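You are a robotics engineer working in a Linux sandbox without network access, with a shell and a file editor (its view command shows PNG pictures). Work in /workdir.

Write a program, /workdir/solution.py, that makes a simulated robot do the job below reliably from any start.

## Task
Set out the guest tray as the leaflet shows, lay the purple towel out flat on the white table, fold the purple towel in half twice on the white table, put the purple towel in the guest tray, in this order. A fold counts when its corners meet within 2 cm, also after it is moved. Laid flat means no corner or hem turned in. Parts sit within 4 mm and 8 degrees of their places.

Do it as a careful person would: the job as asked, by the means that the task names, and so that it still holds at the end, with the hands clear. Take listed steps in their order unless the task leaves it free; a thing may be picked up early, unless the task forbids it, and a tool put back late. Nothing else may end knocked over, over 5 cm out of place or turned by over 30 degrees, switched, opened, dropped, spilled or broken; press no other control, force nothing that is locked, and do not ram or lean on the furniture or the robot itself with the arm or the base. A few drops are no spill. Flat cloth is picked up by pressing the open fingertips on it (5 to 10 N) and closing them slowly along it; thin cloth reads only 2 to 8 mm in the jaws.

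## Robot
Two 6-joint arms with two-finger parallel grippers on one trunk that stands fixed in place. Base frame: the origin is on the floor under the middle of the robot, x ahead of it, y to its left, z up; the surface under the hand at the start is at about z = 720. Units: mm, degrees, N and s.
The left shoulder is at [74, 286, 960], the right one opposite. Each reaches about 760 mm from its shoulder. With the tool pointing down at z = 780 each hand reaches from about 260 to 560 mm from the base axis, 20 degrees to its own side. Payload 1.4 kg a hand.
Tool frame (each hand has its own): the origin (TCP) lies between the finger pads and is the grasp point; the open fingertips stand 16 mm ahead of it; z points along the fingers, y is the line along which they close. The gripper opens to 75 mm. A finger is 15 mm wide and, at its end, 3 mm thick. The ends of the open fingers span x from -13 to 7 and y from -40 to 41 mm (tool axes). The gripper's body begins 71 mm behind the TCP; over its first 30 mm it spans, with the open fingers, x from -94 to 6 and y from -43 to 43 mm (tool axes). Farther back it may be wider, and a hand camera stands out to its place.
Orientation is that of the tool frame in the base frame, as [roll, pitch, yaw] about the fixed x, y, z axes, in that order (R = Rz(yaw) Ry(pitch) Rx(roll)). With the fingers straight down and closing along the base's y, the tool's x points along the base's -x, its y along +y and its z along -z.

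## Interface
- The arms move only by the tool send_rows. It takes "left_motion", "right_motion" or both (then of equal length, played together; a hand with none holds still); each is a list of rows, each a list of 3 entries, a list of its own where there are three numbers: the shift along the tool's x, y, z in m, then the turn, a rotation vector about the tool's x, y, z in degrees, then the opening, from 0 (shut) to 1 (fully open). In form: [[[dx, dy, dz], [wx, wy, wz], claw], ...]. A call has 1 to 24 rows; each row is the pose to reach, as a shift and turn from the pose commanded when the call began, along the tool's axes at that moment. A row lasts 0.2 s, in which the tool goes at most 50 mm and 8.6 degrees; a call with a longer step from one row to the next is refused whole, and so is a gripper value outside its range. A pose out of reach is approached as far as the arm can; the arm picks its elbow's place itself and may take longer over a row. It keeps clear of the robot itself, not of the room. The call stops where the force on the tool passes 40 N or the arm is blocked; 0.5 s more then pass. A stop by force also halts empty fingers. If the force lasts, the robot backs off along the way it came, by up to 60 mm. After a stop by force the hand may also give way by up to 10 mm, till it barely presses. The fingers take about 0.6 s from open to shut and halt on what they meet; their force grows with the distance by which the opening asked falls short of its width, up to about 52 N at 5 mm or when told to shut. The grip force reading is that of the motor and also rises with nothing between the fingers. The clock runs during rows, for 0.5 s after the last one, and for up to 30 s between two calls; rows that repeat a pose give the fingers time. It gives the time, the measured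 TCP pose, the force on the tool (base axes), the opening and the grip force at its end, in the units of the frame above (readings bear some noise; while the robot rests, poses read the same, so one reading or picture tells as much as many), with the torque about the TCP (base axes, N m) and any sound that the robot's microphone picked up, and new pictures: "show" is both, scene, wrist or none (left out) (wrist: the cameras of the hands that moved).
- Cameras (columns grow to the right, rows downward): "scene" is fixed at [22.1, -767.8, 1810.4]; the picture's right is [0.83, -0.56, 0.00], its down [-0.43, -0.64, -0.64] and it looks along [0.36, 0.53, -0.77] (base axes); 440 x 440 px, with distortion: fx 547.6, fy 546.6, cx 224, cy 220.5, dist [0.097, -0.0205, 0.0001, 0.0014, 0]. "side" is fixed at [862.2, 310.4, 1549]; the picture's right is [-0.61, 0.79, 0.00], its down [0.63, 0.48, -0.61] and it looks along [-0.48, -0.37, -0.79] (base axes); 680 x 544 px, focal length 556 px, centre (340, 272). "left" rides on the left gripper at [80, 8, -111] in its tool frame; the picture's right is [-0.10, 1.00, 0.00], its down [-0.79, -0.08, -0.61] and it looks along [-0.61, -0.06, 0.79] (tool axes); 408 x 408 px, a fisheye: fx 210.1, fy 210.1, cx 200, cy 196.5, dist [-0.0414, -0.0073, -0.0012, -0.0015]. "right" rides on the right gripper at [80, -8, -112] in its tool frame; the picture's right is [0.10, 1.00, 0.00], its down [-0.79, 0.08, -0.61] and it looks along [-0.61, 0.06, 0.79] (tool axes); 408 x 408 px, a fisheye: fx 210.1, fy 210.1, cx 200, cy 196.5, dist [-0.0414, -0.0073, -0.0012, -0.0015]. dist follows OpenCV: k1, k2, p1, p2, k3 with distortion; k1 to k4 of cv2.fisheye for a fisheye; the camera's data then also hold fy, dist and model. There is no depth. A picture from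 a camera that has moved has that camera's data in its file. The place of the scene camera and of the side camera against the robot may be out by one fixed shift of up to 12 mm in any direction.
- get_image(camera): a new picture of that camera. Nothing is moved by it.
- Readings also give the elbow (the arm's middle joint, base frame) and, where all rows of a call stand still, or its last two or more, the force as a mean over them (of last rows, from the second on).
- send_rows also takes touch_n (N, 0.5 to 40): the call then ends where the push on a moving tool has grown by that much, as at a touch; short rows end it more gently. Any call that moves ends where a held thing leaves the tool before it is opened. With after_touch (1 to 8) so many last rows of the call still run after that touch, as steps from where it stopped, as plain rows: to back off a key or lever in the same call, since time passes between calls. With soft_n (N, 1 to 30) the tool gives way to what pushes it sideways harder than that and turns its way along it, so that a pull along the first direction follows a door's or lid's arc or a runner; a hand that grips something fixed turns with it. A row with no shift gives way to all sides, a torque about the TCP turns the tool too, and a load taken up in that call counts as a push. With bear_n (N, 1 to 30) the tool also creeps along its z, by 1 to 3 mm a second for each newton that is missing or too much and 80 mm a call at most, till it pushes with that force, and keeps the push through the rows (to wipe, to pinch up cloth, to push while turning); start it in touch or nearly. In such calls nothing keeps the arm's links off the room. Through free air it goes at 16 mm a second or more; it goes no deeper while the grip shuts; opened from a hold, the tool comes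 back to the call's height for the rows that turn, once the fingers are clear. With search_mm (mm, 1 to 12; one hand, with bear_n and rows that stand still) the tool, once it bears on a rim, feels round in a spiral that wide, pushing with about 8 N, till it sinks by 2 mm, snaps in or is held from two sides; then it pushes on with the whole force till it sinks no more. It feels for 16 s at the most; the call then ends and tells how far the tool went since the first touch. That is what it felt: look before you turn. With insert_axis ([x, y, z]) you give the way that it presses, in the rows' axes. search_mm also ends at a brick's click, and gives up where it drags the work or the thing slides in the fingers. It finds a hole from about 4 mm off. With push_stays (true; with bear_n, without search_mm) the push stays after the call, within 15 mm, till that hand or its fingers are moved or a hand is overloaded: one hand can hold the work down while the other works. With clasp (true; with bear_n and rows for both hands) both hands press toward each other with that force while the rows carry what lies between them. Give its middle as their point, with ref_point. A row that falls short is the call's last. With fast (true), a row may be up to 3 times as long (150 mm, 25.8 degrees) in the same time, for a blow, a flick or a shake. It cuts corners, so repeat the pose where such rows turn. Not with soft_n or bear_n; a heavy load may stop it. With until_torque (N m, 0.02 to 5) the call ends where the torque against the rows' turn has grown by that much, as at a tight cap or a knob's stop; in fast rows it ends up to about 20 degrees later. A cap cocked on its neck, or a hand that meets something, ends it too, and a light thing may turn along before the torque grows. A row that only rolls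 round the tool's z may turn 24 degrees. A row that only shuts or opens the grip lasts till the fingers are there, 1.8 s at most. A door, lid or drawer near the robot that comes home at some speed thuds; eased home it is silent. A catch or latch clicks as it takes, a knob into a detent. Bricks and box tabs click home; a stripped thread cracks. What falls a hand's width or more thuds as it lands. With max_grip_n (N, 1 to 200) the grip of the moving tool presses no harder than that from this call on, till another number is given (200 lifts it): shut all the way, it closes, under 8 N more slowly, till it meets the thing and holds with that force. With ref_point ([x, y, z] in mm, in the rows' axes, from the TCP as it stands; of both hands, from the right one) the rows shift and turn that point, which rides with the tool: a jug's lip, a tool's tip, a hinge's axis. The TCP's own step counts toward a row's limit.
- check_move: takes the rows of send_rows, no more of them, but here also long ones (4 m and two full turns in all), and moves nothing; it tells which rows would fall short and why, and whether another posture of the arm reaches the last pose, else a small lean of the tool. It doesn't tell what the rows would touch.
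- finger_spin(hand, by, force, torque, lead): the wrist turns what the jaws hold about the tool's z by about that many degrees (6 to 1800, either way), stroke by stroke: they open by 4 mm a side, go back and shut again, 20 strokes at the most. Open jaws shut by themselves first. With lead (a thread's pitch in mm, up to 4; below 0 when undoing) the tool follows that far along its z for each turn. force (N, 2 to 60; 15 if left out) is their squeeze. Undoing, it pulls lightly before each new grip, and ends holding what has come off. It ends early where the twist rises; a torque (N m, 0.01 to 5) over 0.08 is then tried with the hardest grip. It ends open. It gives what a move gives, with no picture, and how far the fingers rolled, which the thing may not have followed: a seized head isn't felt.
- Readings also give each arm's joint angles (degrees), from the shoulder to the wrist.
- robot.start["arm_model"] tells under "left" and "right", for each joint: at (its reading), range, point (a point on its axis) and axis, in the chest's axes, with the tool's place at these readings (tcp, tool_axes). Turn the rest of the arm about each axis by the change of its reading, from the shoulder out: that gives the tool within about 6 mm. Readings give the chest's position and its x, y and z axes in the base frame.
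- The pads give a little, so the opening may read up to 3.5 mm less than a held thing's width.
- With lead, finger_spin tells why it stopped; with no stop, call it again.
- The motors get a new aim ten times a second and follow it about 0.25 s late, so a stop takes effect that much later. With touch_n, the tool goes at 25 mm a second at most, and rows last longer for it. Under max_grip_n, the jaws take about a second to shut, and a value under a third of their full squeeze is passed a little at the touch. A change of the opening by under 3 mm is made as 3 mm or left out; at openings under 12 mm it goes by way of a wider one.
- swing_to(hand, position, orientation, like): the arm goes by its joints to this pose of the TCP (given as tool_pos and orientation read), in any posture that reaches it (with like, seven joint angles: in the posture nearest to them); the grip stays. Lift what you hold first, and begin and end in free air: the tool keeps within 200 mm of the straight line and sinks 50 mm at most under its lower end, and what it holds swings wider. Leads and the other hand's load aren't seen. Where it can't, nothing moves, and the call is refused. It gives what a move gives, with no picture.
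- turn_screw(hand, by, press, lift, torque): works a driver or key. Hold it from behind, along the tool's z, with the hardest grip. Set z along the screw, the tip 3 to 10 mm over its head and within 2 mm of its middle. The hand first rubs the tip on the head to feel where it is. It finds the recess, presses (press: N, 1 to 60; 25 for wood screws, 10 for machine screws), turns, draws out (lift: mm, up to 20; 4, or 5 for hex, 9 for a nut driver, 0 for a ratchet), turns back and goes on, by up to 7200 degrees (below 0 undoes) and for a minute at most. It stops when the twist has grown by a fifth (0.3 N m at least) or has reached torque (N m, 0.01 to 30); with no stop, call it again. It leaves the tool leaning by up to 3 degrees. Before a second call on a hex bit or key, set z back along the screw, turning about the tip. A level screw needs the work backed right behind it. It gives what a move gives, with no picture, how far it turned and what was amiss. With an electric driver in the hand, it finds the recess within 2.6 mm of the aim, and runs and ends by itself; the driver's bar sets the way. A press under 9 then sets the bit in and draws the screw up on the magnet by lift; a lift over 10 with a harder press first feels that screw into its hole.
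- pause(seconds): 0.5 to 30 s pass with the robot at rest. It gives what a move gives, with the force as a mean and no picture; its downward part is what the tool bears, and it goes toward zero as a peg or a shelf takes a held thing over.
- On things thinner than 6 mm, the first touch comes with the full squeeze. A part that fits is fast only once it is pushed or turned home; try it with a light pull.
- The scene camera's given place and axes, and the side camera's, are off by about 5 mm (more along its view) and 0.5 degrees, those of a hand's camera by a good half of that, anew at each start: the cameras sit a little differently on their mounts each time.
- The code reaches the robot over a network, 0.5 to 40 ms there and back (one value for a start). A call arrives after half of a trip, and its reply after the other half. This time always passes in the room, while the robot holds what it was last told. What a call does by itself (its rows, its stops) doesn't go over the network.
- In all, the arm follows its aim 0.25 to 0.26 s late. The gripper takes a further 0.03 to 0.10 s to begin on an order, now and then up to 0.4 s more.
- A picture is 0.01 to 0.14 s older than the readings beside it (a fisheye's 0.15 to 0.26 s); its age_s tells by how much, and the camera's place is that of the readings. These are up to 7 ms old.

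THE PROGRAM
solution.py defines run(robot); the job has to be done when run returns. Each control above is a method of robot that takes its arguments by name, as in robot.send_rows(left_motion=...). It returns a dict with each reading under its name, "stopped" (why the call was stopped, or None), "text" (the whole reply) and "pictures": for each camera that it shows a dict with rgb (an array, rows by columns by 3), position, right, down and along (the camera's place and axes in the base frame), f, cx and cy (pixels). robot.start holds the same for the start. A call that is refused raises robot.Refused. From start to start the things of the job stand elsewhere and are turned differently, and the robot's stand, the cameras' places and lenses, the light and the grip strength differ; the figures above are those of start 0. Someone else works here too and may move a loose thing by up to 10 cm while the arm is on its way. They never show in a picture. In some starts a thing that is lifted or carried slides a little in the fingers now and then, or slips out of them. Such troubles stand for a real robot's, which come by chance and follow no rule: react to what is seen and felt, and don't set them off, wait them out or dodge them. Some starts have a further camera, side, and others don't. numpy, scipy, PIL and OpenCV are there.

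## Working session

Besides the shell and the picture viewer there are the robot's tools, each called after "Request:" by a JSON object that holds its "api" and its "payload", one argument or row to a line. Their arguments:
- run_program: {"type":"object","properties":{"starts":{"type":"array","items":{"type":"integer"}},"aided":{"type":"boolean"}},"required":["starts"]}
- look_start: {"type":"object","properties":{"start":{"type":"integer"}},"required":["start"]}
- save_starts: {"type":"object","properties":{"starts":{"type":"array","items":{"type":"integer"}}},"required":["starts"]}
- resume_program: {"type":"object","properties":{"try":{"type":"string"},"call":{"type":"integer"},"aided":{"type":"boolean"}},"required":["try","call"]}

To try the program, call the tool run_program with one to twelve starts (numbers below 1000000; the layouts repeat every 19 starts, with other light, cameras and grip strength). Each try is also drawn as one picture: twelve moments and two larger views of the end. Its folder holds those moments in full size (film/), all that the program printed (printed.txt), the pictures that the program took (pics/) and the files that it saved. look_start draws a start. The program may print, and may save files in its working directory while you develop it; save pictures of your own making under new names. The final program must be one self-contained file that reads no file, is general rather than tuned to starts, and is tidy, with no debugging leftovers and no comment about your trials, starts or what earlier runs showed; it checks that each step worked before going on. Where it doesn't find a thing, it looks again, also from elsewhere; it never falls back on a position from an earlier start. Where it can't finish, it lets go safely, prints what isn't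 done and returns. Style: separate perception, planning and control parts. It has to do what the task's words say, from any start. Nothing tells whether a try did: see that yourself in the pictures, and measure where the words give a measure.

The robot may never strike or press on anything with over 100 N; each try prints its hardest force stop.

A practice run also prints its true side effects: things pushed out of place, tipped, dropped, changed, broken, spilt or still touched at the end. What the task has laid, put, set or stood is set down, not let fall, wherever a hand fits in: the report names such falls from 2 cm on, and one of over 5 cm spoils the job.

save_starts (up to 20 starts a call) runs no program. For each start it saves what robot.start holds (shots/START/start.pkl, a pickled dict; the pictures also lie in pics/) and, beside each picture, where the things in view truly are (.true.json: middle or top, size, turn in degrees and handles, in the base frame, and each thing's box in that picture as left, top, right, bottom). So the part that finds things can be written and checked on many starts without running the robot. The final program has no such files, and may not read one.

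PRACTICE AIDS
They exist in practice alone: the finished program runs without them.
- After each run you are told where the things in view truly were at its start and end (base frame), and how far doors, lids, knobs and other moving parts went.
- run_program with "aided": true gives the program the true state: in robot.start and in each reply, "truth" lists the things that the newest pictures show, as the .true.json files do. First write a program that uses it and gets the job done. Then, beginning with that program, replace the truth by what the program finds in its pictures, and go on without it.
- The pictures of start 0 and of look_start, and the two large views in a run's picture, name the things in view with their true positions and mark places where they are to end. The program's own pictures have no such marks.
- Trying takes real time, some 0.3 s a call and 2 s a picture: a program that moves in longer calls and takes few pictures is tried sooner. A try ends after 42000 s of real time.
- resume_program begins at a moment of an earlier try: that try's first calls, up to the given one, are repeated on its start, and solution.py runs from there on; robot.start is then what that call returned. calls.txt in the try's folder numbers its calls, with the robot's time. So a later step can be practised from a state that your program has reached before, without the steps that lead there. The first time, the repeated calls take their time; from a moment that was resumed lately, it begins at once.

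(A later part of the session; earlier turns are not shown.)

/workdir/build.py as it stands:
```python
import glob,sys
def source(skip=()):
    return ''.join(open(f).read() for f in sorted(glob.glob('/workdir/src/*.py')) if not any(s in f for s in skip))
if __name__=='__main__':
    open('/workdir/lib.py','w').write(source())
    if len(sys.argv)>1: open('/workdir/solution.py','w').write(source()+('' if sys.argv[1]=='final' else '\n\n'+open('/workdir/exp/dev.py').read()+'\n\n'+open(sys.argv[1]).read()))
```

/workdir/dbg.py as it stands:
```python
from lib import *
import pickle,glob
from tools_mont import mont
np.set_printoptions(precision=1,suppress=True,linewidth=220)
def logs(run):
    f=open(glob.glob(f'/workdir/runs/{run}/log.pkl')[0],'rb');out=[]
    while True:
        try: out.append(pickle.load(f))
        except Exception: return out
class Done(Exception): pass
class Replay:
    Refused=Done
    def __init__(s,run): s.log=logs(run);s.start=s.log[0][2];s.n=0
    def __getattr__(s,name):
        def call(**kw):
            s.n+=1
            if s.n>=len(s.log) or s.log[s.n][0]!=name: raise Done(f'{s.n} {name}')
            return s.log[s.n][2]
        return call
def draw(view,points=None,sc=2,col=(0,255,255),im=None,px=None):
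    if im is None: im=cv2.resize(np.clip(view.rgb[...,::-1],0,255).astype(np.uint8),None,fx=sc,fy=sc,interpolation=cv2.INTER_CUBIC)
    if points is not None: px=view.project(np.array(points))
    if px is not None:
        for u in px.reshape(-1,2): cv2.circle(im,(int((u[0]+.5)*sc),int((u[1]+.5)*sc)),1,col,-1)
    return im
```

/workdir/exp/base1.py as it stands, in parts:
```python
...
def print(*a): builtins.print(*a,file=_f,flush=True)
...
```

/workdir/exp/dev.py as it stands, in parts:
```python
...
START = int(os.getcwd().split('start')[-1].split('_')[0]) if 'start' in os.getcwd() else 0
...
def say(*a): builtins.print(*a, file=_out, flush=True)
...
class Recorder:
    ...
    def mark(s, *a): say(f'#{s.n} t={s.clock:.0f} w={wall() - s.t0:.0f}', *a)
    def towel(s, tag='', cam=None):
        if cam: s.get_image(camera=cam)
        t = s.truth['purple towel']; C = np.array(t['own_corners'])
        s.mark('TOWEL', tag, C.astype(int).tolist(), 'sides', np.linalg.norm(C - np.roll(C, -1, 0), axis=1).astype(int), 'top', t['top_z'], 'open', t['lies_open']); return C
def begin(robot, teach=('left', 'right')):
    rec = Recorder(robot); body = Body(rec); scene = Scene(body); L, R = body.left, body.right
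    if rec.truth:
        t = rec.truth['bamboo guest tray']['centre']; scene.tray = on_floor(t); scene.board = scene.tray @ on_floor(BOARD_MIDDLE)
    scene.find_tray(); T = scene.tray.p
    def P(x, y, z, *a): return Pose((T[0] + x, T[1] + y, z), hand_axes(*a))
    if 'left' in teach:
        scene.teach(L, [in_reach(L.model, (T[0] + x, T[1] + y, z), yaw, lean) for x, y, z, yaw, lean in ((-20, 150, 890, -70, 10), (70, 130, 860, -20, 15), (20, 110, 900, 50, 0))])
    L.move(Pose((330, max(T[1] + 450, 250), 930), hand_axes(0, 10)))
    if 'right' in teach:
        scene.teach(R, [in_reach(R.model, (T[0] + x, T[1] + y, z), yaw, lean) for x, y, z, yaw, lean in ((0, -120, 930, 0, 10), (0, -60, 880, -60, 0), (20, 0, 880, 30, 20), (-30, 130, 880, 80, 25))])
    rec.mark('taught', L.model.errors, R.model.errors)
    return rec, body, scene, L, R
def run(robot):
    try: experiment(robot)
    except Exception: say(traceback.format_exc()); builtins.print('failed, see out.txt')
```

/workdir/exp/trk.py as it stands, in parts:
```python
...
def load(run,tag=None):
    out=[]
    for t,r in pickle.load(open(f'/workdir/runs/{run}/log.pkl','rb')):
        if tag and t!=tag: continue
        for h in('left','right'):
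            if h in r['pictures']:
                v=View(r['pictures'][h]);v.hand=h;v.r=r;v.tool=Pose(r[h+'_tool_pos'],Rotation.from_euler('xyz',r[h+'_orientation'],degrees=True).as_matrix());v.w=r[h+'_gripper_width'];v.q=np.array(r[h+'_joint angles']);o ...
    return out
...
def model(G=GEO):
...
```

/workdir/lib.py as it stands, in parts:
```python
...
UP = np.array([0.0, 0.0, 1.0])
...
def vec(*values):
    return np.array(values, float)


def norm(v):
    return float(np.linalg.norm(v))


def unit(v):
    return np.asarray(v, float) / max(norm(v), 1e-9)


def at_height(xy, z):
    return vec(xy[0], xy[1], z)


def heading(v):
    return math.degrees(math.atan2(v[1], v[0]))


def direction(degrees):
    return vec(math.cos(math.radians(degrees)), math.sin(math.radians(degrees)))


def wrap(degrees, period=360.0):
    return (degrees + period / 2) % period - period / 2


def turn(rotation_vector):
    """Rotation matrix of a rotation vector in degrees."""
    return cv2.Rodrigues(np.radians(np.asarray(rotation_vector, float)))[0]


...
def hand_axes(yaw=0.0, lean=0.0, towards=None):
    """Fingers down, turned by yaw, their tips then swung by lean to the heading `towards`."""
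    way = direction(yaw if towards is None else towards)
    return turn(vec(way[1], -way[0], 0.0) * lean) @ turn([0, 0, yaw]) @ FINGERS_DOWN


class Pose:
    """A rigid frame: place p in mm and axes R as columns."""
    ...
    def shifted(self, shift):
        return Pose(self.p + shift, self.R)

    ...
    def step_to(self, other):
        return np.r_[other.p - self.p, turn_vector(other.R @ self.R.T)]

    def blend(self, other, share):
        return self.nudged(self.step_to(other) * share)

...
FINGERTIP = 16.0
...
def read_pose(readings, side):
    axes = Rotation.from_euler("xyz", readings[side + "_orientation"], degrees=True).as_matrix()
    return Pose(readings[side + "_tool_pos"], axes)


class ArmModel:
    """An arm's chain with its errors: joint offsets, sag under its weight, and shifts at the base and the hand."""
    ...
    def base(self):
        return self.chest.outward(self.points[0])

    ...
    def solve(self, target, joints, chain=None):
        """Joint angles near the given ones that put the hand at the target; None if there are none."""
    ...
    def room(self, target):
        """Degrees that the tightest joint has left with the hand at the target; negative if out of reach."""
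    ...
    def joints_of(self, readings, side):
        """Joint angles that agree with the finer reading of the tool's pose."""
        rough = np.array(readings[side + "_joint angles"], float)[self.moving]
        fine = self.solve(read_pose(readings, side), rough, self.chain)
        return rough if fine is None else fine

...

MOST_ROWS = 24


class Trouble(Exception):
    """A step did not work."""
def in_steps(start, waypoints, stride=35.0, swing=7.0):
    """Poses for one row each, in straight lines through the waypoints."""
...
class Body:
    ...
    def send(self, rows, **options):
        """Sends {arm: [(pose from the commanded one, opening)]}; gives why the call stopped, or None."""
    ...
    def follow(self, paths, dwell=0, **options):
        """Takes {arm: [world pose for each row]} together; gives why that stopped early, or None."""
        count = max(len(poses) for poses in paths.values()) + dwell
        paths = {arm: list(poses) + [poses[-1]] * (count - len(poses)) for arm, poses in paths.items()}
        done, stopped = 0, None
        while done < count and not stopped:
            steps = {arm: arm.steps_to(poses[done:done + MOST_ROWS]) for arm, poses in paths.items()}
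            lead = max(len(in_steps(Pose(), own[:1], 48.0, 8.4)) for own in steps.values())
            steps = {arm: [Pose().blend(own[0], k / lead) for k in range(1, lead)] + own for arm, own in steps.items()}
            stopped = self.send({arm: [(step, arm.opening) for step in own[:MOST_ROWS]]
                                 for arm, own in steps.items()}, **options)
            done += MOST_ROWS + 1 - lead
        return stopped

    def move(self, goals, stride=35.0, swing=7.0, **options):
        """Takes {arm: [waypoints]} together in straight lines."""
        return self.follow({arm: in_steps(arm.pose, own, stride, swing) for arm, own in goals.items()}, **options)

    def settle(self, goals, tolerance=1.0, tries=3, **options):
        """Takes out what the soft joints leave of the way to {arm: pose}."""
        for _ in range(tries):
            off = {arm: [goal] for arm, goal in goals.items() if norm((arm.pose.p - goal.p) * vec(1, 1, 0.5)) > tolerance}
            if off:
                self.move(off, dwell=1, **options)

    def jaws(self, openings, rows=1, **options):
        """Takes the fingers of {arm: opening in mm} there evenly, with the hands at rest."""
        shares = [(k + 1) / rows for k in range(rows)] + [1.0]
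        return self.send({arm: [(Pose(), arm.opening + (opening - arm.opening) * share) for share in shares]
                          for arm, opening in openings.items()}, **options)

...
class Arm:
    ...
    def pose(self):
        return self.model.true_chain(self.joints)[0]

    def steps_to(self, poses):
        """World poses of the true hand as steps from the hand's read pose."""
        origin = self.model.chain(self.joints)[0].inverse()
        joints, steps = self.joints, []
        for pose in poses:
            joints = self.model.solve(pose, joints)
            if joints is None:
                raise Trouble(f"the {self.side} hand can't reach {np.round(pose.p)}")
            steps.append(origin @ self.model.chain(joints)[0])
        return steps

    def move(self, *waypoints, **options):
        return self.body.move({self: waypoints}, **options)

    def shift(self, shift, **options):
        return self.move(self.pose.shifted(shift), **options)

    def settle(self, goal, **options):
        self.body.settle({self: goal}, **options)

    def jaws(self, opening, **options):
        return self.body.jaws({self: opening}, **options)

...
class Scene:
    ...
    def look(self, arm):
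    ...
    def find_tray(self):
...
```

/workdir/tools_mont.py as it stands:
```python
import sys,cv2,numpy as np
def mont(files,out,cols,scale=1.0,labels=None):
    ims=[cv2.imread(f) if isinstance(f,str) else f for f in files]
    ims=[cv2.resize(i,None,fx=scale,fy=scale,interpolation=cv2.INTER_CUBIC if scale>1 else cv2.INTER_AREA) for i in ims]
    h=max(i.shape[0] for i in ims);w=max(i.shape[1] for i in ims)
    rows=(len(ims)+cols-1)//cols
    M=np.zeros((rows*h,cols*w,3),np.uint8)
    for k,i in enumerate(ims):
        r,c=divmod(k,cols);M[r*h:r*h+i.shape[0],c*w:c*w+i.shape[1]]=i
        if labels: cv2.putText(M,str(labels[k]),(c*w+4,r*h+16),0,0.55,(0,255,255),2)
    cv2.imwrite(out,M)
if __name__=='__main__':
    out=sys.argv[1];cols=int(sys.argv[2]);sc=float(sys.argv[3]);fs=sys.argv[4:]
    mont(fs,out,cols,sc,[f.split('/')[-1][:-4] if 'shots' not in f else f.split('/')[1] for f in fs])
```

```bash
cd /workdir && for s in 40 59; do echo == $s; tail -n +2 runs/009_start$s/out.txt | grep -v -E "^  File|^    |Traceback" | cut -c1-240; done; grep -h pinched runs/009_start{26,93,112}/out.txt; ls runs/009_start40/pics | grep png | tr '\n' ' '
cat > pics.py <<'E'
import sys
from dbg import *
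# pics.py run from to cams cols scale
run,a,b,cams,cols,sc=sys.argv[1],int(sys.argv[2]),int(sys.argv[3]),sys.argv[4].split(','),int(sys.argv[5]),float(sys.argv[6]);ims=[];lab=[]
for r in run.split(','):
  for n,(name,kw,res) in enumerate(logs(r)):
    for c,p in res.get('pictures',{}).items():
        if a<=n<=b and c in cams:
            im=np.asarray(p['rgb'])[...,::-1]
            im=im[:290] if c in('left','right') else cv2.resize(im,(408,int(408*im.shape[0]/im.shape[1])),interpolation=cv2.INTER_AREA)
            ims.append(np.ascontiguousarray((255*(im/255.)**.75).astype(np.uint8)));lab.append(f'{r[9:]} {n}{c[0]}')
mont(ims,'tmp/a.png',cols,sc,lab)
E
python pics.py 009_start40 24 70 left,right,side 5 0.95
```

```text
== 40
variant 2 opening 58 across True
#21 t=34 w=147 pinched left off [ 5.3 -1.2 -3.6] rot [ 0.1 -0.3 -0.1] w 4.2 g 54.1 F [-2.4, 1.0, 8.1]
#22 t=35 w=165   unloaded left off [ 5.5 -1.2 -1.5] w 3.8 g 54.0
#23 t=40 w=227 near dragged left tip [233.4 191.8 727.5] w 3.8 g 53.6 right tip [ 338.  -139.6  885.2] w 74.9 g 0.1
#28 t=50 w=306 TOWEL flat [[640, 67, 727], [633, 337, 723], [224, 319, 725], [233, 50, 723]] sides [270 409 269 407] top 729.0 open 0.98
#32 t=70 w=519 pinched right off [ 5.9  8.7 -7.2] rot [ 0.3 -1.5  0.5] w 7.4 g 14.5 F [0.0, 0.2, 9.4] left off [ 0.4 -3.1 -0.8] rot [-1.  -0.3  0.1] w 7.7 g 8.9 F [-2.4, 1.5, 7.7]
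#33 t=71 w=551   unloaded right off [ 6.3  7.3 -5.5] w 7.4 g 14.7 left off [ 0.3 -3.   1.3] w 7.4 g 6.5
#36 t=76 w=642 lifted left tip [274.3 262.1 946. ] w 3.8 g 54.0 right tip [270.2  47.  933.6] w 7.4 g 13.8
#38 t=76 w=645 TOWEL hang [[266, 11, 757], [282, 283, 755], [263, 289, 751], [260, 13, 757]] sides [272  20 276   6] top 959.0 open 0.1
#39 t=80 w=713 laid left tip [492.7 267.7 733.9] w 3.8 g 54.4 right tip [497.9  43.5 745.5] w 7.4 g 13.4
#47 t=94 w=810 TOWEL fold1 [[340, 3, 725], [336, 275, 723], [303, 280, 723], [328, 3, 726]] sides [272  33 278  12] top 745.0 open 0.55
  GAPS 12.0 33.37663853655727
   #48 t=95.9  ['left hand out of reach, approached as far as the arm can:row 7 (row 7: the arm would meet the other arm; short by 7.0 mm and 0.', 'right hand out of reach, approached as far as the arm can:row 7 (row 7: the arm would meet t
   #49 t=96.7 stopped in row 2 (left hand): the arm was blocked (arm near the other arm); the commanded  
   #50 t=97.4  ['left hand out of reach, approached as far as the arm can:row 1 (row 1: the arm would meet the other arm; short by 29.0 mm and 2', 'right hand out of reach, approached as far as the arm can:row 1 (row 1: the arm would meet t
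#51 t=101 w=832 pinched right off [  6.2 -37.1  68.2] rot [ 3.1 -2.2  3. ] w 0.0 g 42.0 F [-0.6, -1.5, 0.1] left off [ 7.8 -0.9 14.3] rot [-0.3 -1.8 -0.5] w 0.0 g 41.3 F [-2.3, 1.3, 0.6]
#52 t=102 w=837   unloaded right off [  3.4 -40.9  69.2] w 0.0 g 41.7 left off [ 5.4 -0.2 16.5] w 0.0 g 41.9
   #55 t=102.9  ['right hand out of reach, approached as far as the arm can:row 1 (row 1: the arm would meet the other arm; short by 15.0 mm and 1']
#55 t=103 w=843 lifted left tip [505.9 151.  748.5] w 0.0 g 41.4 right tip [351.1 101.9 794.4] w 0.0 g 41.7
#57 t=103 w=844 TOWEL hang [[340, 3, 725], [336, 275, 723], [303, 280, 723], [328, 3, 726]] sides [272  33 278  12] top 745.0 open 0.55
#58 t=107 w=858 laid left tip [467.5 188.  752.2] w 0.0 g 41.5 right tip [292.3 199.3 753.9] w 0.0 g 41.9
#66 t=115 w=881 TOWEL fold2 [[340, 3, 725], [336, 275, 723], [303, 280, 723], [328, 3, 726]] sides [272  33 278  12] top 745.0 open 0.55
  GAPS [272, 279, 33, 12, 272, 278]
== 59
variant 3 opening 45 across False
#21 t=40 w=207 pinched left off [ 1.4  0.5 -2.6] rot [ 0.3  0.6 -0.3] w 6.0 g 9.0 F [0.0, 0.7, 8.8]
#22 t=41 w=222   unloaded left off [ 1.9  1.  -0.8] w 5.9 g 7.5
#23 t=45 w=275 near dragged left tip [234.5 190.3 726. ] w 5.6 g 6.1 right tip [ 337.8 -140.7  885.8] w 75.0 g 0.1
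#28 t=56 w=366 TOWEL flat [[652, 67, 727], [646, 336, 723], [237, 321, 725], [245, 48, 723]] sides [269 409 273 407] top 728.0 open 0.99
#32 t=72 w=546 pinched right off [ 7.4 10.8 -5.3] rot [ 0.9 -0.7 -0.1] w 2.6 g 54.5 F [-0.1, 0.4, 8.1] left off [ 1.8 -2.5 -2.2] rot [-1.3 -0.4  0.5] w 5.7 g 10.5 F [-2.0, 0.6, 8.2]
#33 t=73 w=574   unloaded right off [ 5.7  9.5 -3.9] w 2.6 g 54.3 left off [ 1.3 -2.9  0.5] w 5.5 g 9.6
   #36 t=75.4 stopped in row 7 (right hand): the held thing left the tool; the commanded pose is now the 
#36 t=75 w=621 lifted left tip [428.  304.8 798.4] w 5.3 g 8.5 right tip [431.6  65.3 783.6] w 0.0 g 30.8
#38 t=75 w=624 TOWEL hang [[621, 81, 727], [589, 354, 723], [264, 331, 725], [270, 54, 723]] sides [274 325 277 352] top 813.0 open 0.84
#40 t=82 w=708 laid left tip [500.9 264.2 736.8] w 5.3 g 8.6 right tip [501.   46.3 737.7] w 0.0 g 29.8
<run_path>.Trouble: the right hand can't reach [499.  44. 814.]

#21 t=33 w=136 pinched left off [ 2.   1.5 -2.5] rot [ 1.2 -0.4 -0.5] w 0.0 g 43.4 F [-2.6, 0.5, 7.2]
#21 t=32 w=122 pinched left off [-1.1 -0.7  0.2] rot [ 0.   0.4 -0.2] w 15.0 g 1.0 F [1.7, 0.0, 1.6]
#21 t=34 w=141 pinched left off [-1.   1.  -1.9] rot [ 0.2  0.3 -0.1] w 8.1 g 43.6 F [-1.5, -0.1, 8.7]
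000_left.png 000_right.png 000_scene.png 000_side.png 001_left.png 003_left.png 006_left.png 008_left.png 012_right.png 015_right.png 017_right.png 020_right.png 034_left.png 035_side.png 043_left.png 044_right.png 047_side.png 048_scene.png 050_left.png 051_right.png 058_left.png 059_side.png 066_left.png 067_right.png 069_side.png 070_scene.png 072_left.png 073_right.png 079_left.png 080_side.png 
```

View /workdir/tmp/a.png

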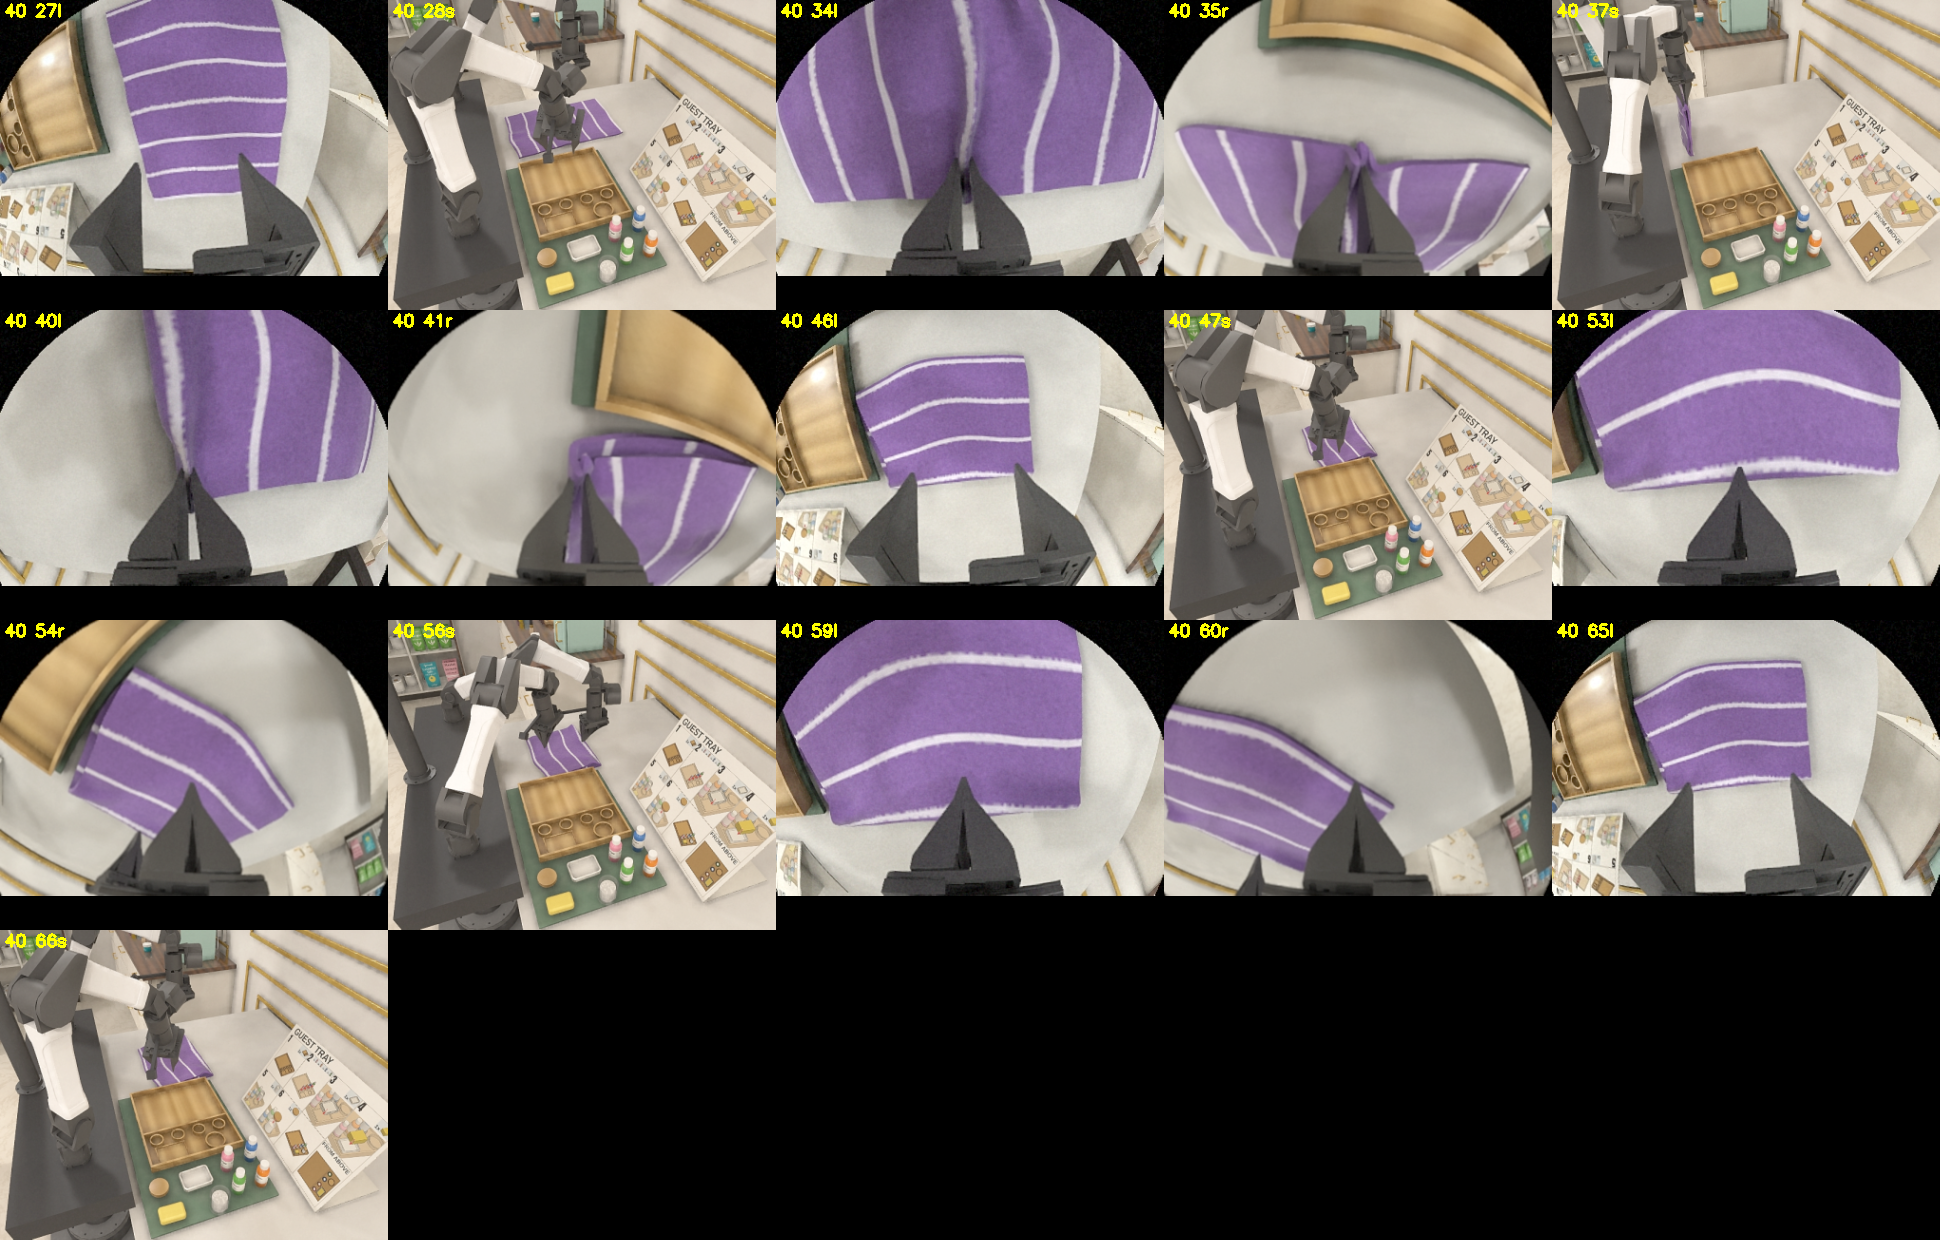

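```bash
cd /workdir
python - <<'E'
s=open('src/j_control.py').read()
a=s.index('        done, stopped = 0, None');b=s.index('    def move(self, goals')
s=s[:a]+'''        done, stopped = 0, None
        while done < count and not stopped:
            steps = {arm: arm.steps_to(poses[done:done + MOST_ROWS]) for arm, poses in paths.items()}
            rows = {arm: [Pose()] for arm in paths}
            for together in zip(*steps.values()):
                parts = max(len(in_steps(own[-1], [step], 48.0, 8.4)) for own, step in zip(rows.values(), together))
                for own, step in zip(rows.values(), together):
                    own += [own[-1].blend(step, (k + 1) / parts) for k in range(parts)]
                done += len(own) <= MOST_ROWS + 1
            stopped = self.send({arm: [(step, arm.opening) for step in own[1:MOST_ROWS + 1]]
                                 for arm, own in rows.items()}, **options)
        return stopped

'''+s[b:]
s=s.replace('''            joints = self.model.solve(pose, joints)
            if joints is None:
                raise Trouble(f"the {self.side} hand can't reach {np.round(pose.p)}")
            steps''','''            joints = self._joints_for(pose, joints)
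            steps''')
s=s.replace('''    def move(self, *way''','''    def _joints_for(self, pose, near):
        """Where the arm is too short for the pose, the hand leans outward till it gets there."""
        outward = direction(heading(pose.p - self.model.base))
        for lean in range(0, 50, 2):
            joints = self.model.solve(Pose(pose.p, turn(vec(outward[1], -outward[0], 0) * lean) @ pose.R), near)
            if joints is not None and joints[2] > STRAIGHTEST_ELBOW:
                return joints
        raise Trouble(f"the {self.side} hand can't reach {np.round(pose.p)}")

    def move(self, *way''')
s=s.replace("MOST_ROWS = 24\n","MOST_ROWS = 24\nSTRAIGHTEST_ELBOW = 20.0\n")
open('src/j_control.py','w').write(s)
E
cat > dry.py <<'E'
"""kinematic dry run: python dry.py start [start...]"""
import sys,os,json,glob,pickle,runpy
from lib import *
class Refused(Exception): pass
class Fake:
    Refused=Refused;fake=True
    def __init__(s,k):
        s.start=pickle.load(open(f'/workdir/shots/{k%19}/start.pkl','rb'));T={}
        for f in glob.glob(f'/workdir/shots/{k%19}/pics/*.true.json'):
            for t in json.load(open(f))['things']: T[t['name']]=t
        s.start['truth']=list(T.values());s.start['stopped']=None;s.r={k:v for k,v in s.start.items() if k!='truth'};s.m={h:ArmModel(s.start,h) for h in('left','right')}
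    def send_rows(s,**kw):
        r=dict(s.r);n=0
        for h in s.m:
            rows=kw.get(h+'_motion')
            if not rows: continue
            n=len(rows);assert n<=24
            p0=read_pose(r,h);last=Pose();q=s.m[h].joints_of(r,h)
            for d,w,g in rows:
                P=Pose(np.array(d)*1000,turn(w));st=last.step_to(P);assert norm(st[:3])<50 and norm(st[3:])<8.6,st;last=P
                q=s.m[h].solve(p0@P,q,s.m[h].chain);lim=s.m[h].limits
                if (q<lim[:,0]+2).any() or (q>lim[:,1]-2).any(): print('   LIMIT',h,q.round(),(p0@P).p.round())
            P=p0@P;r[h+'_tool_pos']=P.p;r[h+'_orientation']=Rotation.from_matrix(P.R).as_euler('xyz',degrees=True);r[h+'_joint angles']=np.insert(q,2,0);r[h+'_gripper_width']=max(g*75,4.)
        r['clock']+=n*.2+.5;s.r=r;return r
    def pause(s,seconds): return s.r
    def get_image(s,camera): return {'pictures':{camera:s.start['pictures'][camera]}}
for k in map(int,sys.argv[1:]):
    d=f'/workdir/tmp/dry_start{k}';os.makedirs(d,exist_ok=True);os.chdir(d);print('=====',k)
    runpy.run_path('/workdir/solution.py')['run'](Fake(k))
E
python - <<'E'
s=open('/workdir/exp/dev.py').read()
s=s.replace("    scene.find_tray(); T","    rec.fake = getattr(type(robot), 'fake', False)\n    if rec.fake: scene.sight_tray = lambda arm: True; scene.look = lambda arm: None\n    scene.find_tray(); T")
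s=s.replace("say(traceback.format_exc());","say(*[l[:150] for l in traceback.format_exc().split('\\n') if l.startswith('  File') or not l.startswith(' ')]);")
open('/workdir/exp/dev.py','w').write(s)
E
cat > exp/cloth.py <<'E'
def tip_pose(point, yaw, lean=0.0, towards=None):
    R = hand_axes(yaw, lean, towards)
    return Pose(np.array(point, float) - R[:, 2] * FINGERTIP + UP * 6 * abs(R[2, 0]), R)
def tip_reach(arm, point, yaw, towards=None, lean=0.0, room=5):
    for a in np.arange(lean, 56, 2.0):
        p = tip_pose(point, yaw, a, towards)
        if arm.model.room(p) > room: break
    return p
def radial(arm, xy): return heading(np.array(xy[:2]) - arm.model.base[:2])
def tip(arm): return arm.pose.outward(vec(0, 0, FINGERTIP))
def pinch(rec, body, poses, opening, force=7, rows=8):
    for a in poses: a.opening = opening
    body.move({a: [p.shifted(UP * 60), p.shifted(UP * 15)] for a, p in poses.items()})
    body.move({a: [p.shifted(UP * 5)] for a, p in poses.items()}, stride=8, dwell=1)
    body.settle({a: p.shifted(UP * 4) for a, p in poses.items()}, tolerance=1.5, tries=1)
    for a, p in poses.items():
        down = a.pose.R.T @ -UP
        ops = [opening] * 4 + list(np.linspace(opening, 0, rows + 1)[1:]) + [0] * 2
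        try: st = body.send({a: [(Pose(), o) for o in ops]}, bear_n=force, insert_axis=down.tolist())
        except rec.Refused as e:
            say('refused', e); body.send({a: [(Pose(down * k), opening) for k in (6, 12, 4 + force * 2)]}); st = body.send({a: [(Pose(), o) for o in ops[3:]]})
        if st: body.jaws({a: 0})
        rec.mark('pinched', f"{a.side} off {a.pose.p - p.p} rot {p.step_to(a.pose)[3:]} w {a.width} g {body.readings[a.side + '_grasp_force']} F {body.readings[a.side + '_force']}")
    body.send({a: [(Pose(a.pose.R.T @ UP * k), 0) for k in (6, 12, 6 + force * 1.7)] for a in poses})
def state(rec, body, tag):
    rec.mark(tag, *[f"{a.side} tip {tip(a)} w {a.width} g {body.readings[a.side + '_grasp_force']}" for a in (body.left, body.right) if a.opening < 70])
def shots(rec, *cams):
    for c in cams:
        if c != 'side' or 'side' in rec.start['pictures']: rec.get_image(camera=c)
def let_go(body, arms, opening=50, away=UP * 60):
    body.jaws({a: opening for a in arms}, rows=3)
    body.move({a: [a.pose.shifted(away * .4), a.pose.shifted(away)] for a in arms}, stride=20)
def left_pose(L, point, yaw):
    if point[0] < 275: return tip_pose(point, yaw, -min(20, (275 - point[0]) * .3), 0)
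    return tip_reach(L, point, yaw)
def survey(rec, scene, L, tag, x, expect, y=420):
    L.opening = 75; L.move(L.pose.shifted(UP * 40), Pose((x, scene.board.p[1] + y, 930), hand_axes(0, 0)), dwell=2); scene.look(L); shots(rec, 'side')
    C = rec.towel(tag)[:, :2]
    return np.array(expect, float) if rec.fake else C
def go(body, ways, stride=18, swing=4):
    paths = {k: [] for k in ways[0]}; at = {k: k.pose for k in ways[0]}
    for w in ways:
        n = max(len(in_steps(at[k], [w[k]], stride, swing)) for k in w)
        for k in w: paths[k] += [at[k].blend(w[k], (i + 1) / n) for i in range(n)]
        at = w
    return body.follow(paths)
def flatten(rec, body, scene, L, opening=58, near_x=205):
    edge, yb = scene.board.p[0] - 190, scene.board.p[1] + 240
    C = np.array(rec.truth['purple towel']['own_corners'])[:, :2]
    psi = -3; ax = direction(psi); near_t = vec(max(edge + 20, near_x), yb + 185); far_t = near_t + ax * 410; s = direction(psi + 90) * 135
    far = (C[0] + C[1]) / 2; yaw = heading(C[1] - C[0]) - 90
    if far[0] < far_t[0] + 10:
        g = far - direction(yaw) * 22
        pinch(rec, body, {L: left_pose(L, at_height(g, 722), yaw)}, opening)
        e = far_t + ax * 25 - ax * 22
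        L.move(left_pose(L, at_height(g, 730), yaw), left_pose(L, at_height(e, 728), psi), stride=16, swing=4); state(rec, body, 'far dragged')
        let_go(body, [L], 65); C = survey(rec, scene, L, 'after far', 430, C)
    near = (C[2] + C[3]) / 2; yaw = heading(C[2] - C[3]) - 90
    g = near + direction(yaw) * 22
    pinch(rec, body, {L: left_pose(L, at_height(g, 722), yaw)}, opening)
    e = near_t + ax * 22
    L.move(left_pose(L, at_height(g, 730), yaw), left_pose(L, at_height(e, 728), psi), stride=18, swing=4); state(rec, body, 'near dragged')
    let_go(body, [L], 65); return survey(rec, scene, L, 'flat', 430, [far_t - s, far_t + s, near_t + s, near_t - s])
def arc(start, way, length, extra, end_height=12):
    """tip points from hanging to laid"""
    out = []
    for t in (.12, .3, .5, .7, .87, 1):
        out.append(at_height(start + way * (length + extra) * (.5 * t + .5 * math.sin(t * math.pi / 2)), 720 + end_height + (length - end_height) * (.5 * (1 - t) + .5 * math.cos(t * math.pi / 2))))
    return out
def gaps(C): return [round(norm(p - q)) for i, p in enumerate(C) for q in C[:i]]
E
cat > exp/e8.py <<'E'
exec(open('/workdir/exp/cloth.py').read())
PLAN = {2: ('X', 'mid', 7, 'straddle'), 21: ('X', 'mid', 12, 'top'), 40: ('X', 'hem', 9, 'scoop'), 59: ('X', 'two', 9, 'straddle'),
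        78: ('classic', 'edge', 9, 'straddle'), 97: ('Y', 'mid', 9, 'straddle'), 16: ('X', 'edge', 9, 'scoop'), 7: ('X', 'hem', 12, 'straddle')}
def experiment(robot):
    rec, body, scene, L, R = begin(robot); yb = scene.board.p[1] + 240; edge = scene.board.p[0] - 190
    one, two, force, carry = PLAN[START]; say(PLAN[START])
    park = Pose((330, yb - 130, 900), hand_axes(60, 25)); R.move(park)
    C = flatten(rec, body, scene, L, near_x={'X': 205, 'classic': 250, 'Y': 235}[one])
    y0 = yb + 60; x0 = max(240, edge + 20)
    if one in ('X', 'classic'):
        if one == 'X': a, b = (C[0] + C[3]) / 2, (C[1] + C[2]) / 2
        else: ax = unit(C[0] + C[1] - C[2] - C[3]); a, b = C[3] + ax * 10, C[2] + ax * 10
        u = unit(b - a); yaw = heading(u); gr, gl = a + u * 20, b - u * 20
        pinch(rec, body, {R: tip_reach(R, at_height(gr, 722), yaw), L: tip_pose(at_height(gl, 722), yaw)}, 60); shots(rec, 'left', 'right')
        span = norm(tip(L)[:2] - tip(R)[:2])
        def both(r): return {R: tip_reach(R, r, 90, radial(R, r)), L: tip_reach(L, r + vec(0, span, 0), 90, 0)}
        up = {R: tip_reach(R, at_height(gr, 780), yaw), L: tip_pose(at_height(gl, 780), yaw)}
        if one == 'X':
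            go(body, [up, both(vec(330, y0, 890)), both(vec(x0, y0, 922))], 24); state(rec, body, 'lifted'); shots(rec, 'side'); rec.towel('hang')
            go(body, [both(p) for p in arc(vec(x0, y0), vec(1, 0), 192, 60)], 20)
        else:
            go(body, [up, both(vec(265, gr[1], 875))]); state(rec, body, 'lifted'); shots(rec, 'side', 'scene'); D = rec.towel('hang')[:, :2]
            if rec.fake: D = C - vec(150, 0)
            u = unit(D[1] - D[0]); ax = vec(u[1], -u[0]); r, l = D[0] + u * 20 - ax * 12, D[1] - u * 20 - ax * 12
            go(body, [both(vec(360, r[1], 865)), both(vec(r[0] - 50, r[1], 800)), {R: tip_reach(R, at_height(r, 735), 90, radial(R, r)), L: tip_reach(L, at_height(l, 735), 90, 0)}])
        state(rec, body, 'laid'); shots(rec, 'left', 'right'); rec.towel('held')
        let_go(body, [L, R], 30, vec(25, 0, 60)); R.opening = 75; R.move(park)
        C = survey(rec, scene, L, 'fold1', 400, np.array([(305, y0 - 20), (305, y0 + 250), (305, y0 + 250), (305, y0 - 20)]) + (one == 'classic') * vec(200, 0)); say('  GAPS', norm(C[0] - C[3]), norm(C[1] - C[2]))
        if max(norm(C[0] - C[3]), norm(C[1] - C[2])) > 70: return
        u = unit(C[1] + C[2] - C[0] - C[3]); ax = vec(u[1], -u[0]) * (1 if one == 'X' else -1); hem = C.mean(0); half, wide = 135, 205
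    else:
        a, b = (C[2] + C[3]) / 2, (C[0] + C[1]) / 2; u = unit(b - a); gr, gl = a + u * 35, b - u * 20; yr = radial(R, gr) - 20
        pinch(rec, body, {R: tip_reach(R, at_height(gr, 722), yr), L: tip_reach(L, at_height(gl, 722), heading(u))}, 60); shots(rec, 'left', 'right')
        span = norm(tip(L)[:2] - tip(R)[:2])
        def both(r): return {R: tip_reach(R, r, yr, radial(R, r)), L: tip_reach(L, r + vec(span, 0, 0), 0, radial(L, r + vec(span, 0, 0)))}
        go(body, [both(at_height(gr, 780)), both(vec(270, yb + 70, 853))]); state(rec, body, 'lifted'); shots(rec, 'side'); rec.towel('hang')
        go(body, [both(p) for p in arc(vec(270, yb + 70), vec(0, 1), 122, 55)]); state(rec, body, 'laid'); shots(rec, 'left', 'right'); rec.towel('held')
        let_go(body, [L, R], 40, vec(0, 25, 60)); R.opening = 75; R.move(park)
        C = survey(rec, scene, L, 'fold1', 430, [(645, 120), (645, 120), (235, 120), (235, 120)]); say('  GAPS', norm(C[0] - C[1]), norm(C[3] - C[2]))
        if max(norm(C[0] - C[1]), norm(C[3] - C[2])) > 70: return
        u = unit(C[0] + C[1] - C[2] - C[3]); ax = vec(-u[1], u[0]); hem = C.mean(0); half, wide = 205, 135
    # fold 2: u runs across the fold line, ax from the open side into the cloth
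    yaw = wrap(heading(u) - 90, 180) if one != 'Y' else heading(u) + 90
    if two in ('mid', 'hem'):
        g = hem + ax * (wide * .47 if two == 'mid' else 55)
        pinch(rec, body, {L: tip_reach(L, at_height(g, 724), yaw)}, 72, force); shots(rec, 'left')
        s = vec(g[0], yb + 60) if one != 'Y' else vec(280, g[1]); way = vec(0, 1) if one != 'Y' else vec(1, 0); y2 = 0 if one != 'Y' else 90
        go(body, [{L: tip_reach(L, at_height(g, 720 + half * .8), yaw)}, {L: tip_reach(L, at_height(s, 720 + half - 2), y2, radial(L, s))}]); state(rec, body, 'lifted'); shots(rec, 'side', 'right'); rec.towel('hang')
        go(body, [{L: tip_reach(L, p, y2, radial(L, p))} for p in arc(s, way, half - 15, 60, 16)]); arms = [L]
    elif two == 'edge':
        g = hem + ax * 95 - u * (half - 12)
        pinch(rec, body, {L: tip_reach(L, at_height(g, 724), yaw)}, 60, force); shots(rec, 'left'); way = u
        go(body, [{L: tip_reach(L, at_height(g + u * 30, 790), yaw)}, {L: tip_reach(L, at_height(g + u * 115, 835), yaw)}]); state(rec, body, 'lifted'); shots(rec, 'side', 'right'); rec.towel('hang')
        go(body, [{L: tip_reach(L, at_height(g + u * d, z), yaw)} for d, z in ((190, 810), (242, 740))]); arms = [L]
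    else:
        gr, gl = hem + ax * 25, hem + ax * 185; yr = 35; way = vec(0, 1)
        pinch(rec, body, {R: tip_reach(R, at_height(gr, 724), yr, lean=14), L: tip_reach(L, at_height(gl, 724), -55)}, 60, force); shots(rec, 'left', 'right')
        span = norm(tip(L)[:2] - tip(R)[:2])
        def both(r): return {R: tip_reach(R, r, yr, radial(R, r), 18), L: tip_reach(L, r + vec(span, 0, 0), -55, 0)}
        go(body, [both(at_height(gr, 780)), both(vec(300, yb + 50, 853))]); state(rec, body, 'lifted'); shots(rec, 'side'); rec.towel('hang')
        go(body, [both(p) for p in arc(vec(300, yb + 50), way, 120, 55, 16)]); arms = [L, R]
    state(rec, body, 'laid'); shots(rec, 'left', 'right'); rec.towel('held'); fold = tip(L)[:2]
    let_go(body, arms, 35, at_height(way * 25, 60)); R.opening = 75; R.move(park)
    C = survey(rec, scene, L, 'fold2', 400, [(305, 110)] * 4); say('  GAPS', gaps(C))
    if max(gaps(C)) > 90: return
    # carry by the second fold
    if two == 'edge': g = C.mean(0) + ax * 100 - way * (half - 3)
    else: g = C.mean(0) + (vec(95, 0) if one != 'Y' else vec(0, 65)) + way * (half - 5)
    out = -way if two == 'edge' else way; yaw = 0 if one != 'Y' else 90
    if carry == 'scoop':
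        Rm = hand_axes(yaw, 35, heading(-out)); low = max((vec(0, sg * 22, 16) for sg in (1, -1)), key=lambda p: -(Rm @ p)[2])
        p = Pose(at_height(g + out * 15, 721) - Rm @ low, Rm); L.opening = 40
        L.move(p.shifted(UP * 60), p.shifted(UP * 12)); L.shift(-UP * 25, touch_n=2.5, stride=5); L.shift(at_height(-out * 42, -3), stride=7); shots(rec, 'left'); L.jaws(0, rows=4); state(rec, body, 'scooped')
    else: pinch(rec, body, {L: tip_reach(L, at_height(g - out * (10 if carry == 'straddle' else 38), 726), yaw)}, 66, force)
    shots(rec, 'left'); L.move(Pose(L.pose.p + UP * (half + 50), hand_axes(yaw)), stride=18); state(rec, body, 'lifted'); shots(rec, 'side', 'right'); say('  GAPS', gaps(rec.towel('hang')))
    s = vec(g[0], yb + 60) if one != 'Y' else vec(280, g[1]); way = vec(0, 1) if one != 'Y' else vec(1, 0)
    if two == 'edge': s, way = vec(g[0], yb + 260), -way
    go(body, [{L: tip_reach(L, at_height(s, 720 + half + 10), yaw, radial(L, s))}] + [{L: tip_reach(L, p, yaw, radial(L, p))} for p in arc(s, way, half - 10, 30, 20)])
    let_go(body, [L], 40, at_height(way * 25, 60)); say('  GAPS', gaps(survey(rec, scene, L, 'again', 400, C)))
E
python build.py exp/e8.py; python dry.py 2 21 40 59 78 97 16 7 | grep -E "=====|LIMIT|File|Trouble|Error|laid|again" | cut -c1-170
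```

```text
===== 2
#28 t=60 w=1 laid left tip [492.  290.6 732. ] w 4.0 g 0.1 right tip [492.   60.7 732.9] w 4.0 g 0.0
#44 t=83 w=1 laid left tip [401.3 240.7 736. ] w 4.0 g 0.1
#65 t=109 w=1 TOWEL again [[618, 57, 727], [711, 312, 723], [489, 411, 725], [426, 160, 723]] sides [271 243 258 217] top 763.0 open 0.54
===== 21
#28 t=60 w=1 laid left tip [492.  290.6 732. ] w 4.0 g 0.1 right tip [492.   60.7 732.9] w 4.0 g 0.0
#44 t=83 w=1 laid left tip [401.3 240.7 736. ] w 4.0 g 0.1
#65 t=108 w=1 TOWEL again [[618, 57, 727], [711, 312, 723], [489, 411, 725], [426, 160, 723]] sides [271 243 258 217] top 763.0 open 0.54
===== 40
#28 t=60 w=1 laid left tip [492.  290.6 732. ] w 4.0 g 0.1 right tip [492.   60.7 732.9] w 4.0 g 0.0
#44 t=83 w=1 laid left tip [360.  240.7 736. ] w 4.0 g 0.1
#66 t=108 w=1 TOWEL again [[618, 57, 727], [711, 312, 723], [489, 411, 725], [426, 160, 723]] sides [271 243 258 217] top 763.0 open 0.54
===== 59
#28 t=60 w=1 laid left tip [492.  290.6 732. ] w 4.0 g 0.1 right tip [492.   60.7 732.9] w 4.0 g 0.0
#45 t=87 w=1 laid left tip [460.3 225.7 736. ] w 4.0 g 0.1 right tip [300.  225.7 737.8] w 4.0 g 0.0
#66 t=116 w=1 TOWEL again [[618, 57, 727], [711, 312, 723], [489, 411, 725], [426, 160, 723]] sides [271 243 258 217] top 763.0 open 0.54
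===== 78
#38 t=74 w=1 laid left tip [503.5 279.7 735. ] w 4.0 g 0.1 right tip [491.4  50.  735.8] w 4.0 g 0.0
#54 t=95 w=1 laid left tip [410.  294.7 740. ] w 4.0 g 0.1
#75 t=124 w=2 TOWEL again [[618, 57, 727], [711, 312, 723], [489, 411, 725], [426, 160, 723]] sides [271 243 258 217] top 763.0 open 0.54
===== 97
#28 t=58 w=2 laid left tip [625.  247.7 733.8] w 4.0 g 0.1 right tip [270.  247.7 734.1] w 4.0 g 0.0
#44 t=84 w=2 laid left tip [530.  183.5 736. ] w 4.0 g 0.1
   LIMIT left [ 11.  41.  50.  89.  90. 101.] [491. 176. 978.]
   LIMIT left [ 11.  43.  42.  95.  90. 101.] [491. 176. 996.]
   LIMIT left [ 11.  46.  31. 102.  90. 101.] [ 492.  176. 1013.]
   LIMIT left [ 10.  47.  26. 104.  90. 100.] [ 492.  176. 1030.]
   LIMIT left [ 11.  37.  46.  95.  90. 101.] [ 475.  176. 1023.]
   LIMIT left [ 11.  31.  57.  90.  90. 101.] [ 458.  176. 1017.]
   LIMIT left [ 12.  26.  66.  87.  90. 102.] [ 441.  176. 1010.]
#65 t=118 w=3 TOWEL again [[618, 57, 727], [711, 312, 723], [489, 411, 725], [426, 160, 723]] sides [271 243 258 217] top 763.0 open 0.54
===== 16
#28 t=60 w=2 laid left tip [492.  390.8 732. ] w 4.0 g 0.1 right tip [492.  160.7 734.3] w 4.0 g 0.0
#44 t=81 w=2 laid left tip [400.  394.7 740. ] w 4.0 g 0.1
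   LIMIT left [ 38.  64.  40.  92. 109.  41.] [401.  66. 853.]
   LIMIT left [ 42.  68.  33.  92. 111.  45.] [402.  35. 841.]
   LIMIT left [ 45.  69.  33.  87. 113.  50.] [403.   4. 829.]
   LIMIT left [ 48.  79.  20.  88. 114.  54.] [405. -28. 793.]
#66 t=110 w=2 TOWEL again [[638, 160, 727], [647, 431, 723], [405, 456, 725], [424, 199, 723]] sides [271 243 257 217] top 763.0 open 0.55
===== 7
#37 t=74 w=2 laid left tip [492.  390.8 732. ] w 4.0 g 0.0 right tip [492.  160.7 734.3] w 4.0 g 0.0
#53 t=97 w=2 laid left tip [360.  340.7 736. ] w 4.0 g 0.0
#73 t=121 w=2 TOWEL again [[498, 149, 727], [612, 396, 723], [398, 512, 725], [316, 268, 723]] sides [272 243 257 217] top 763.0 open 0.54
```

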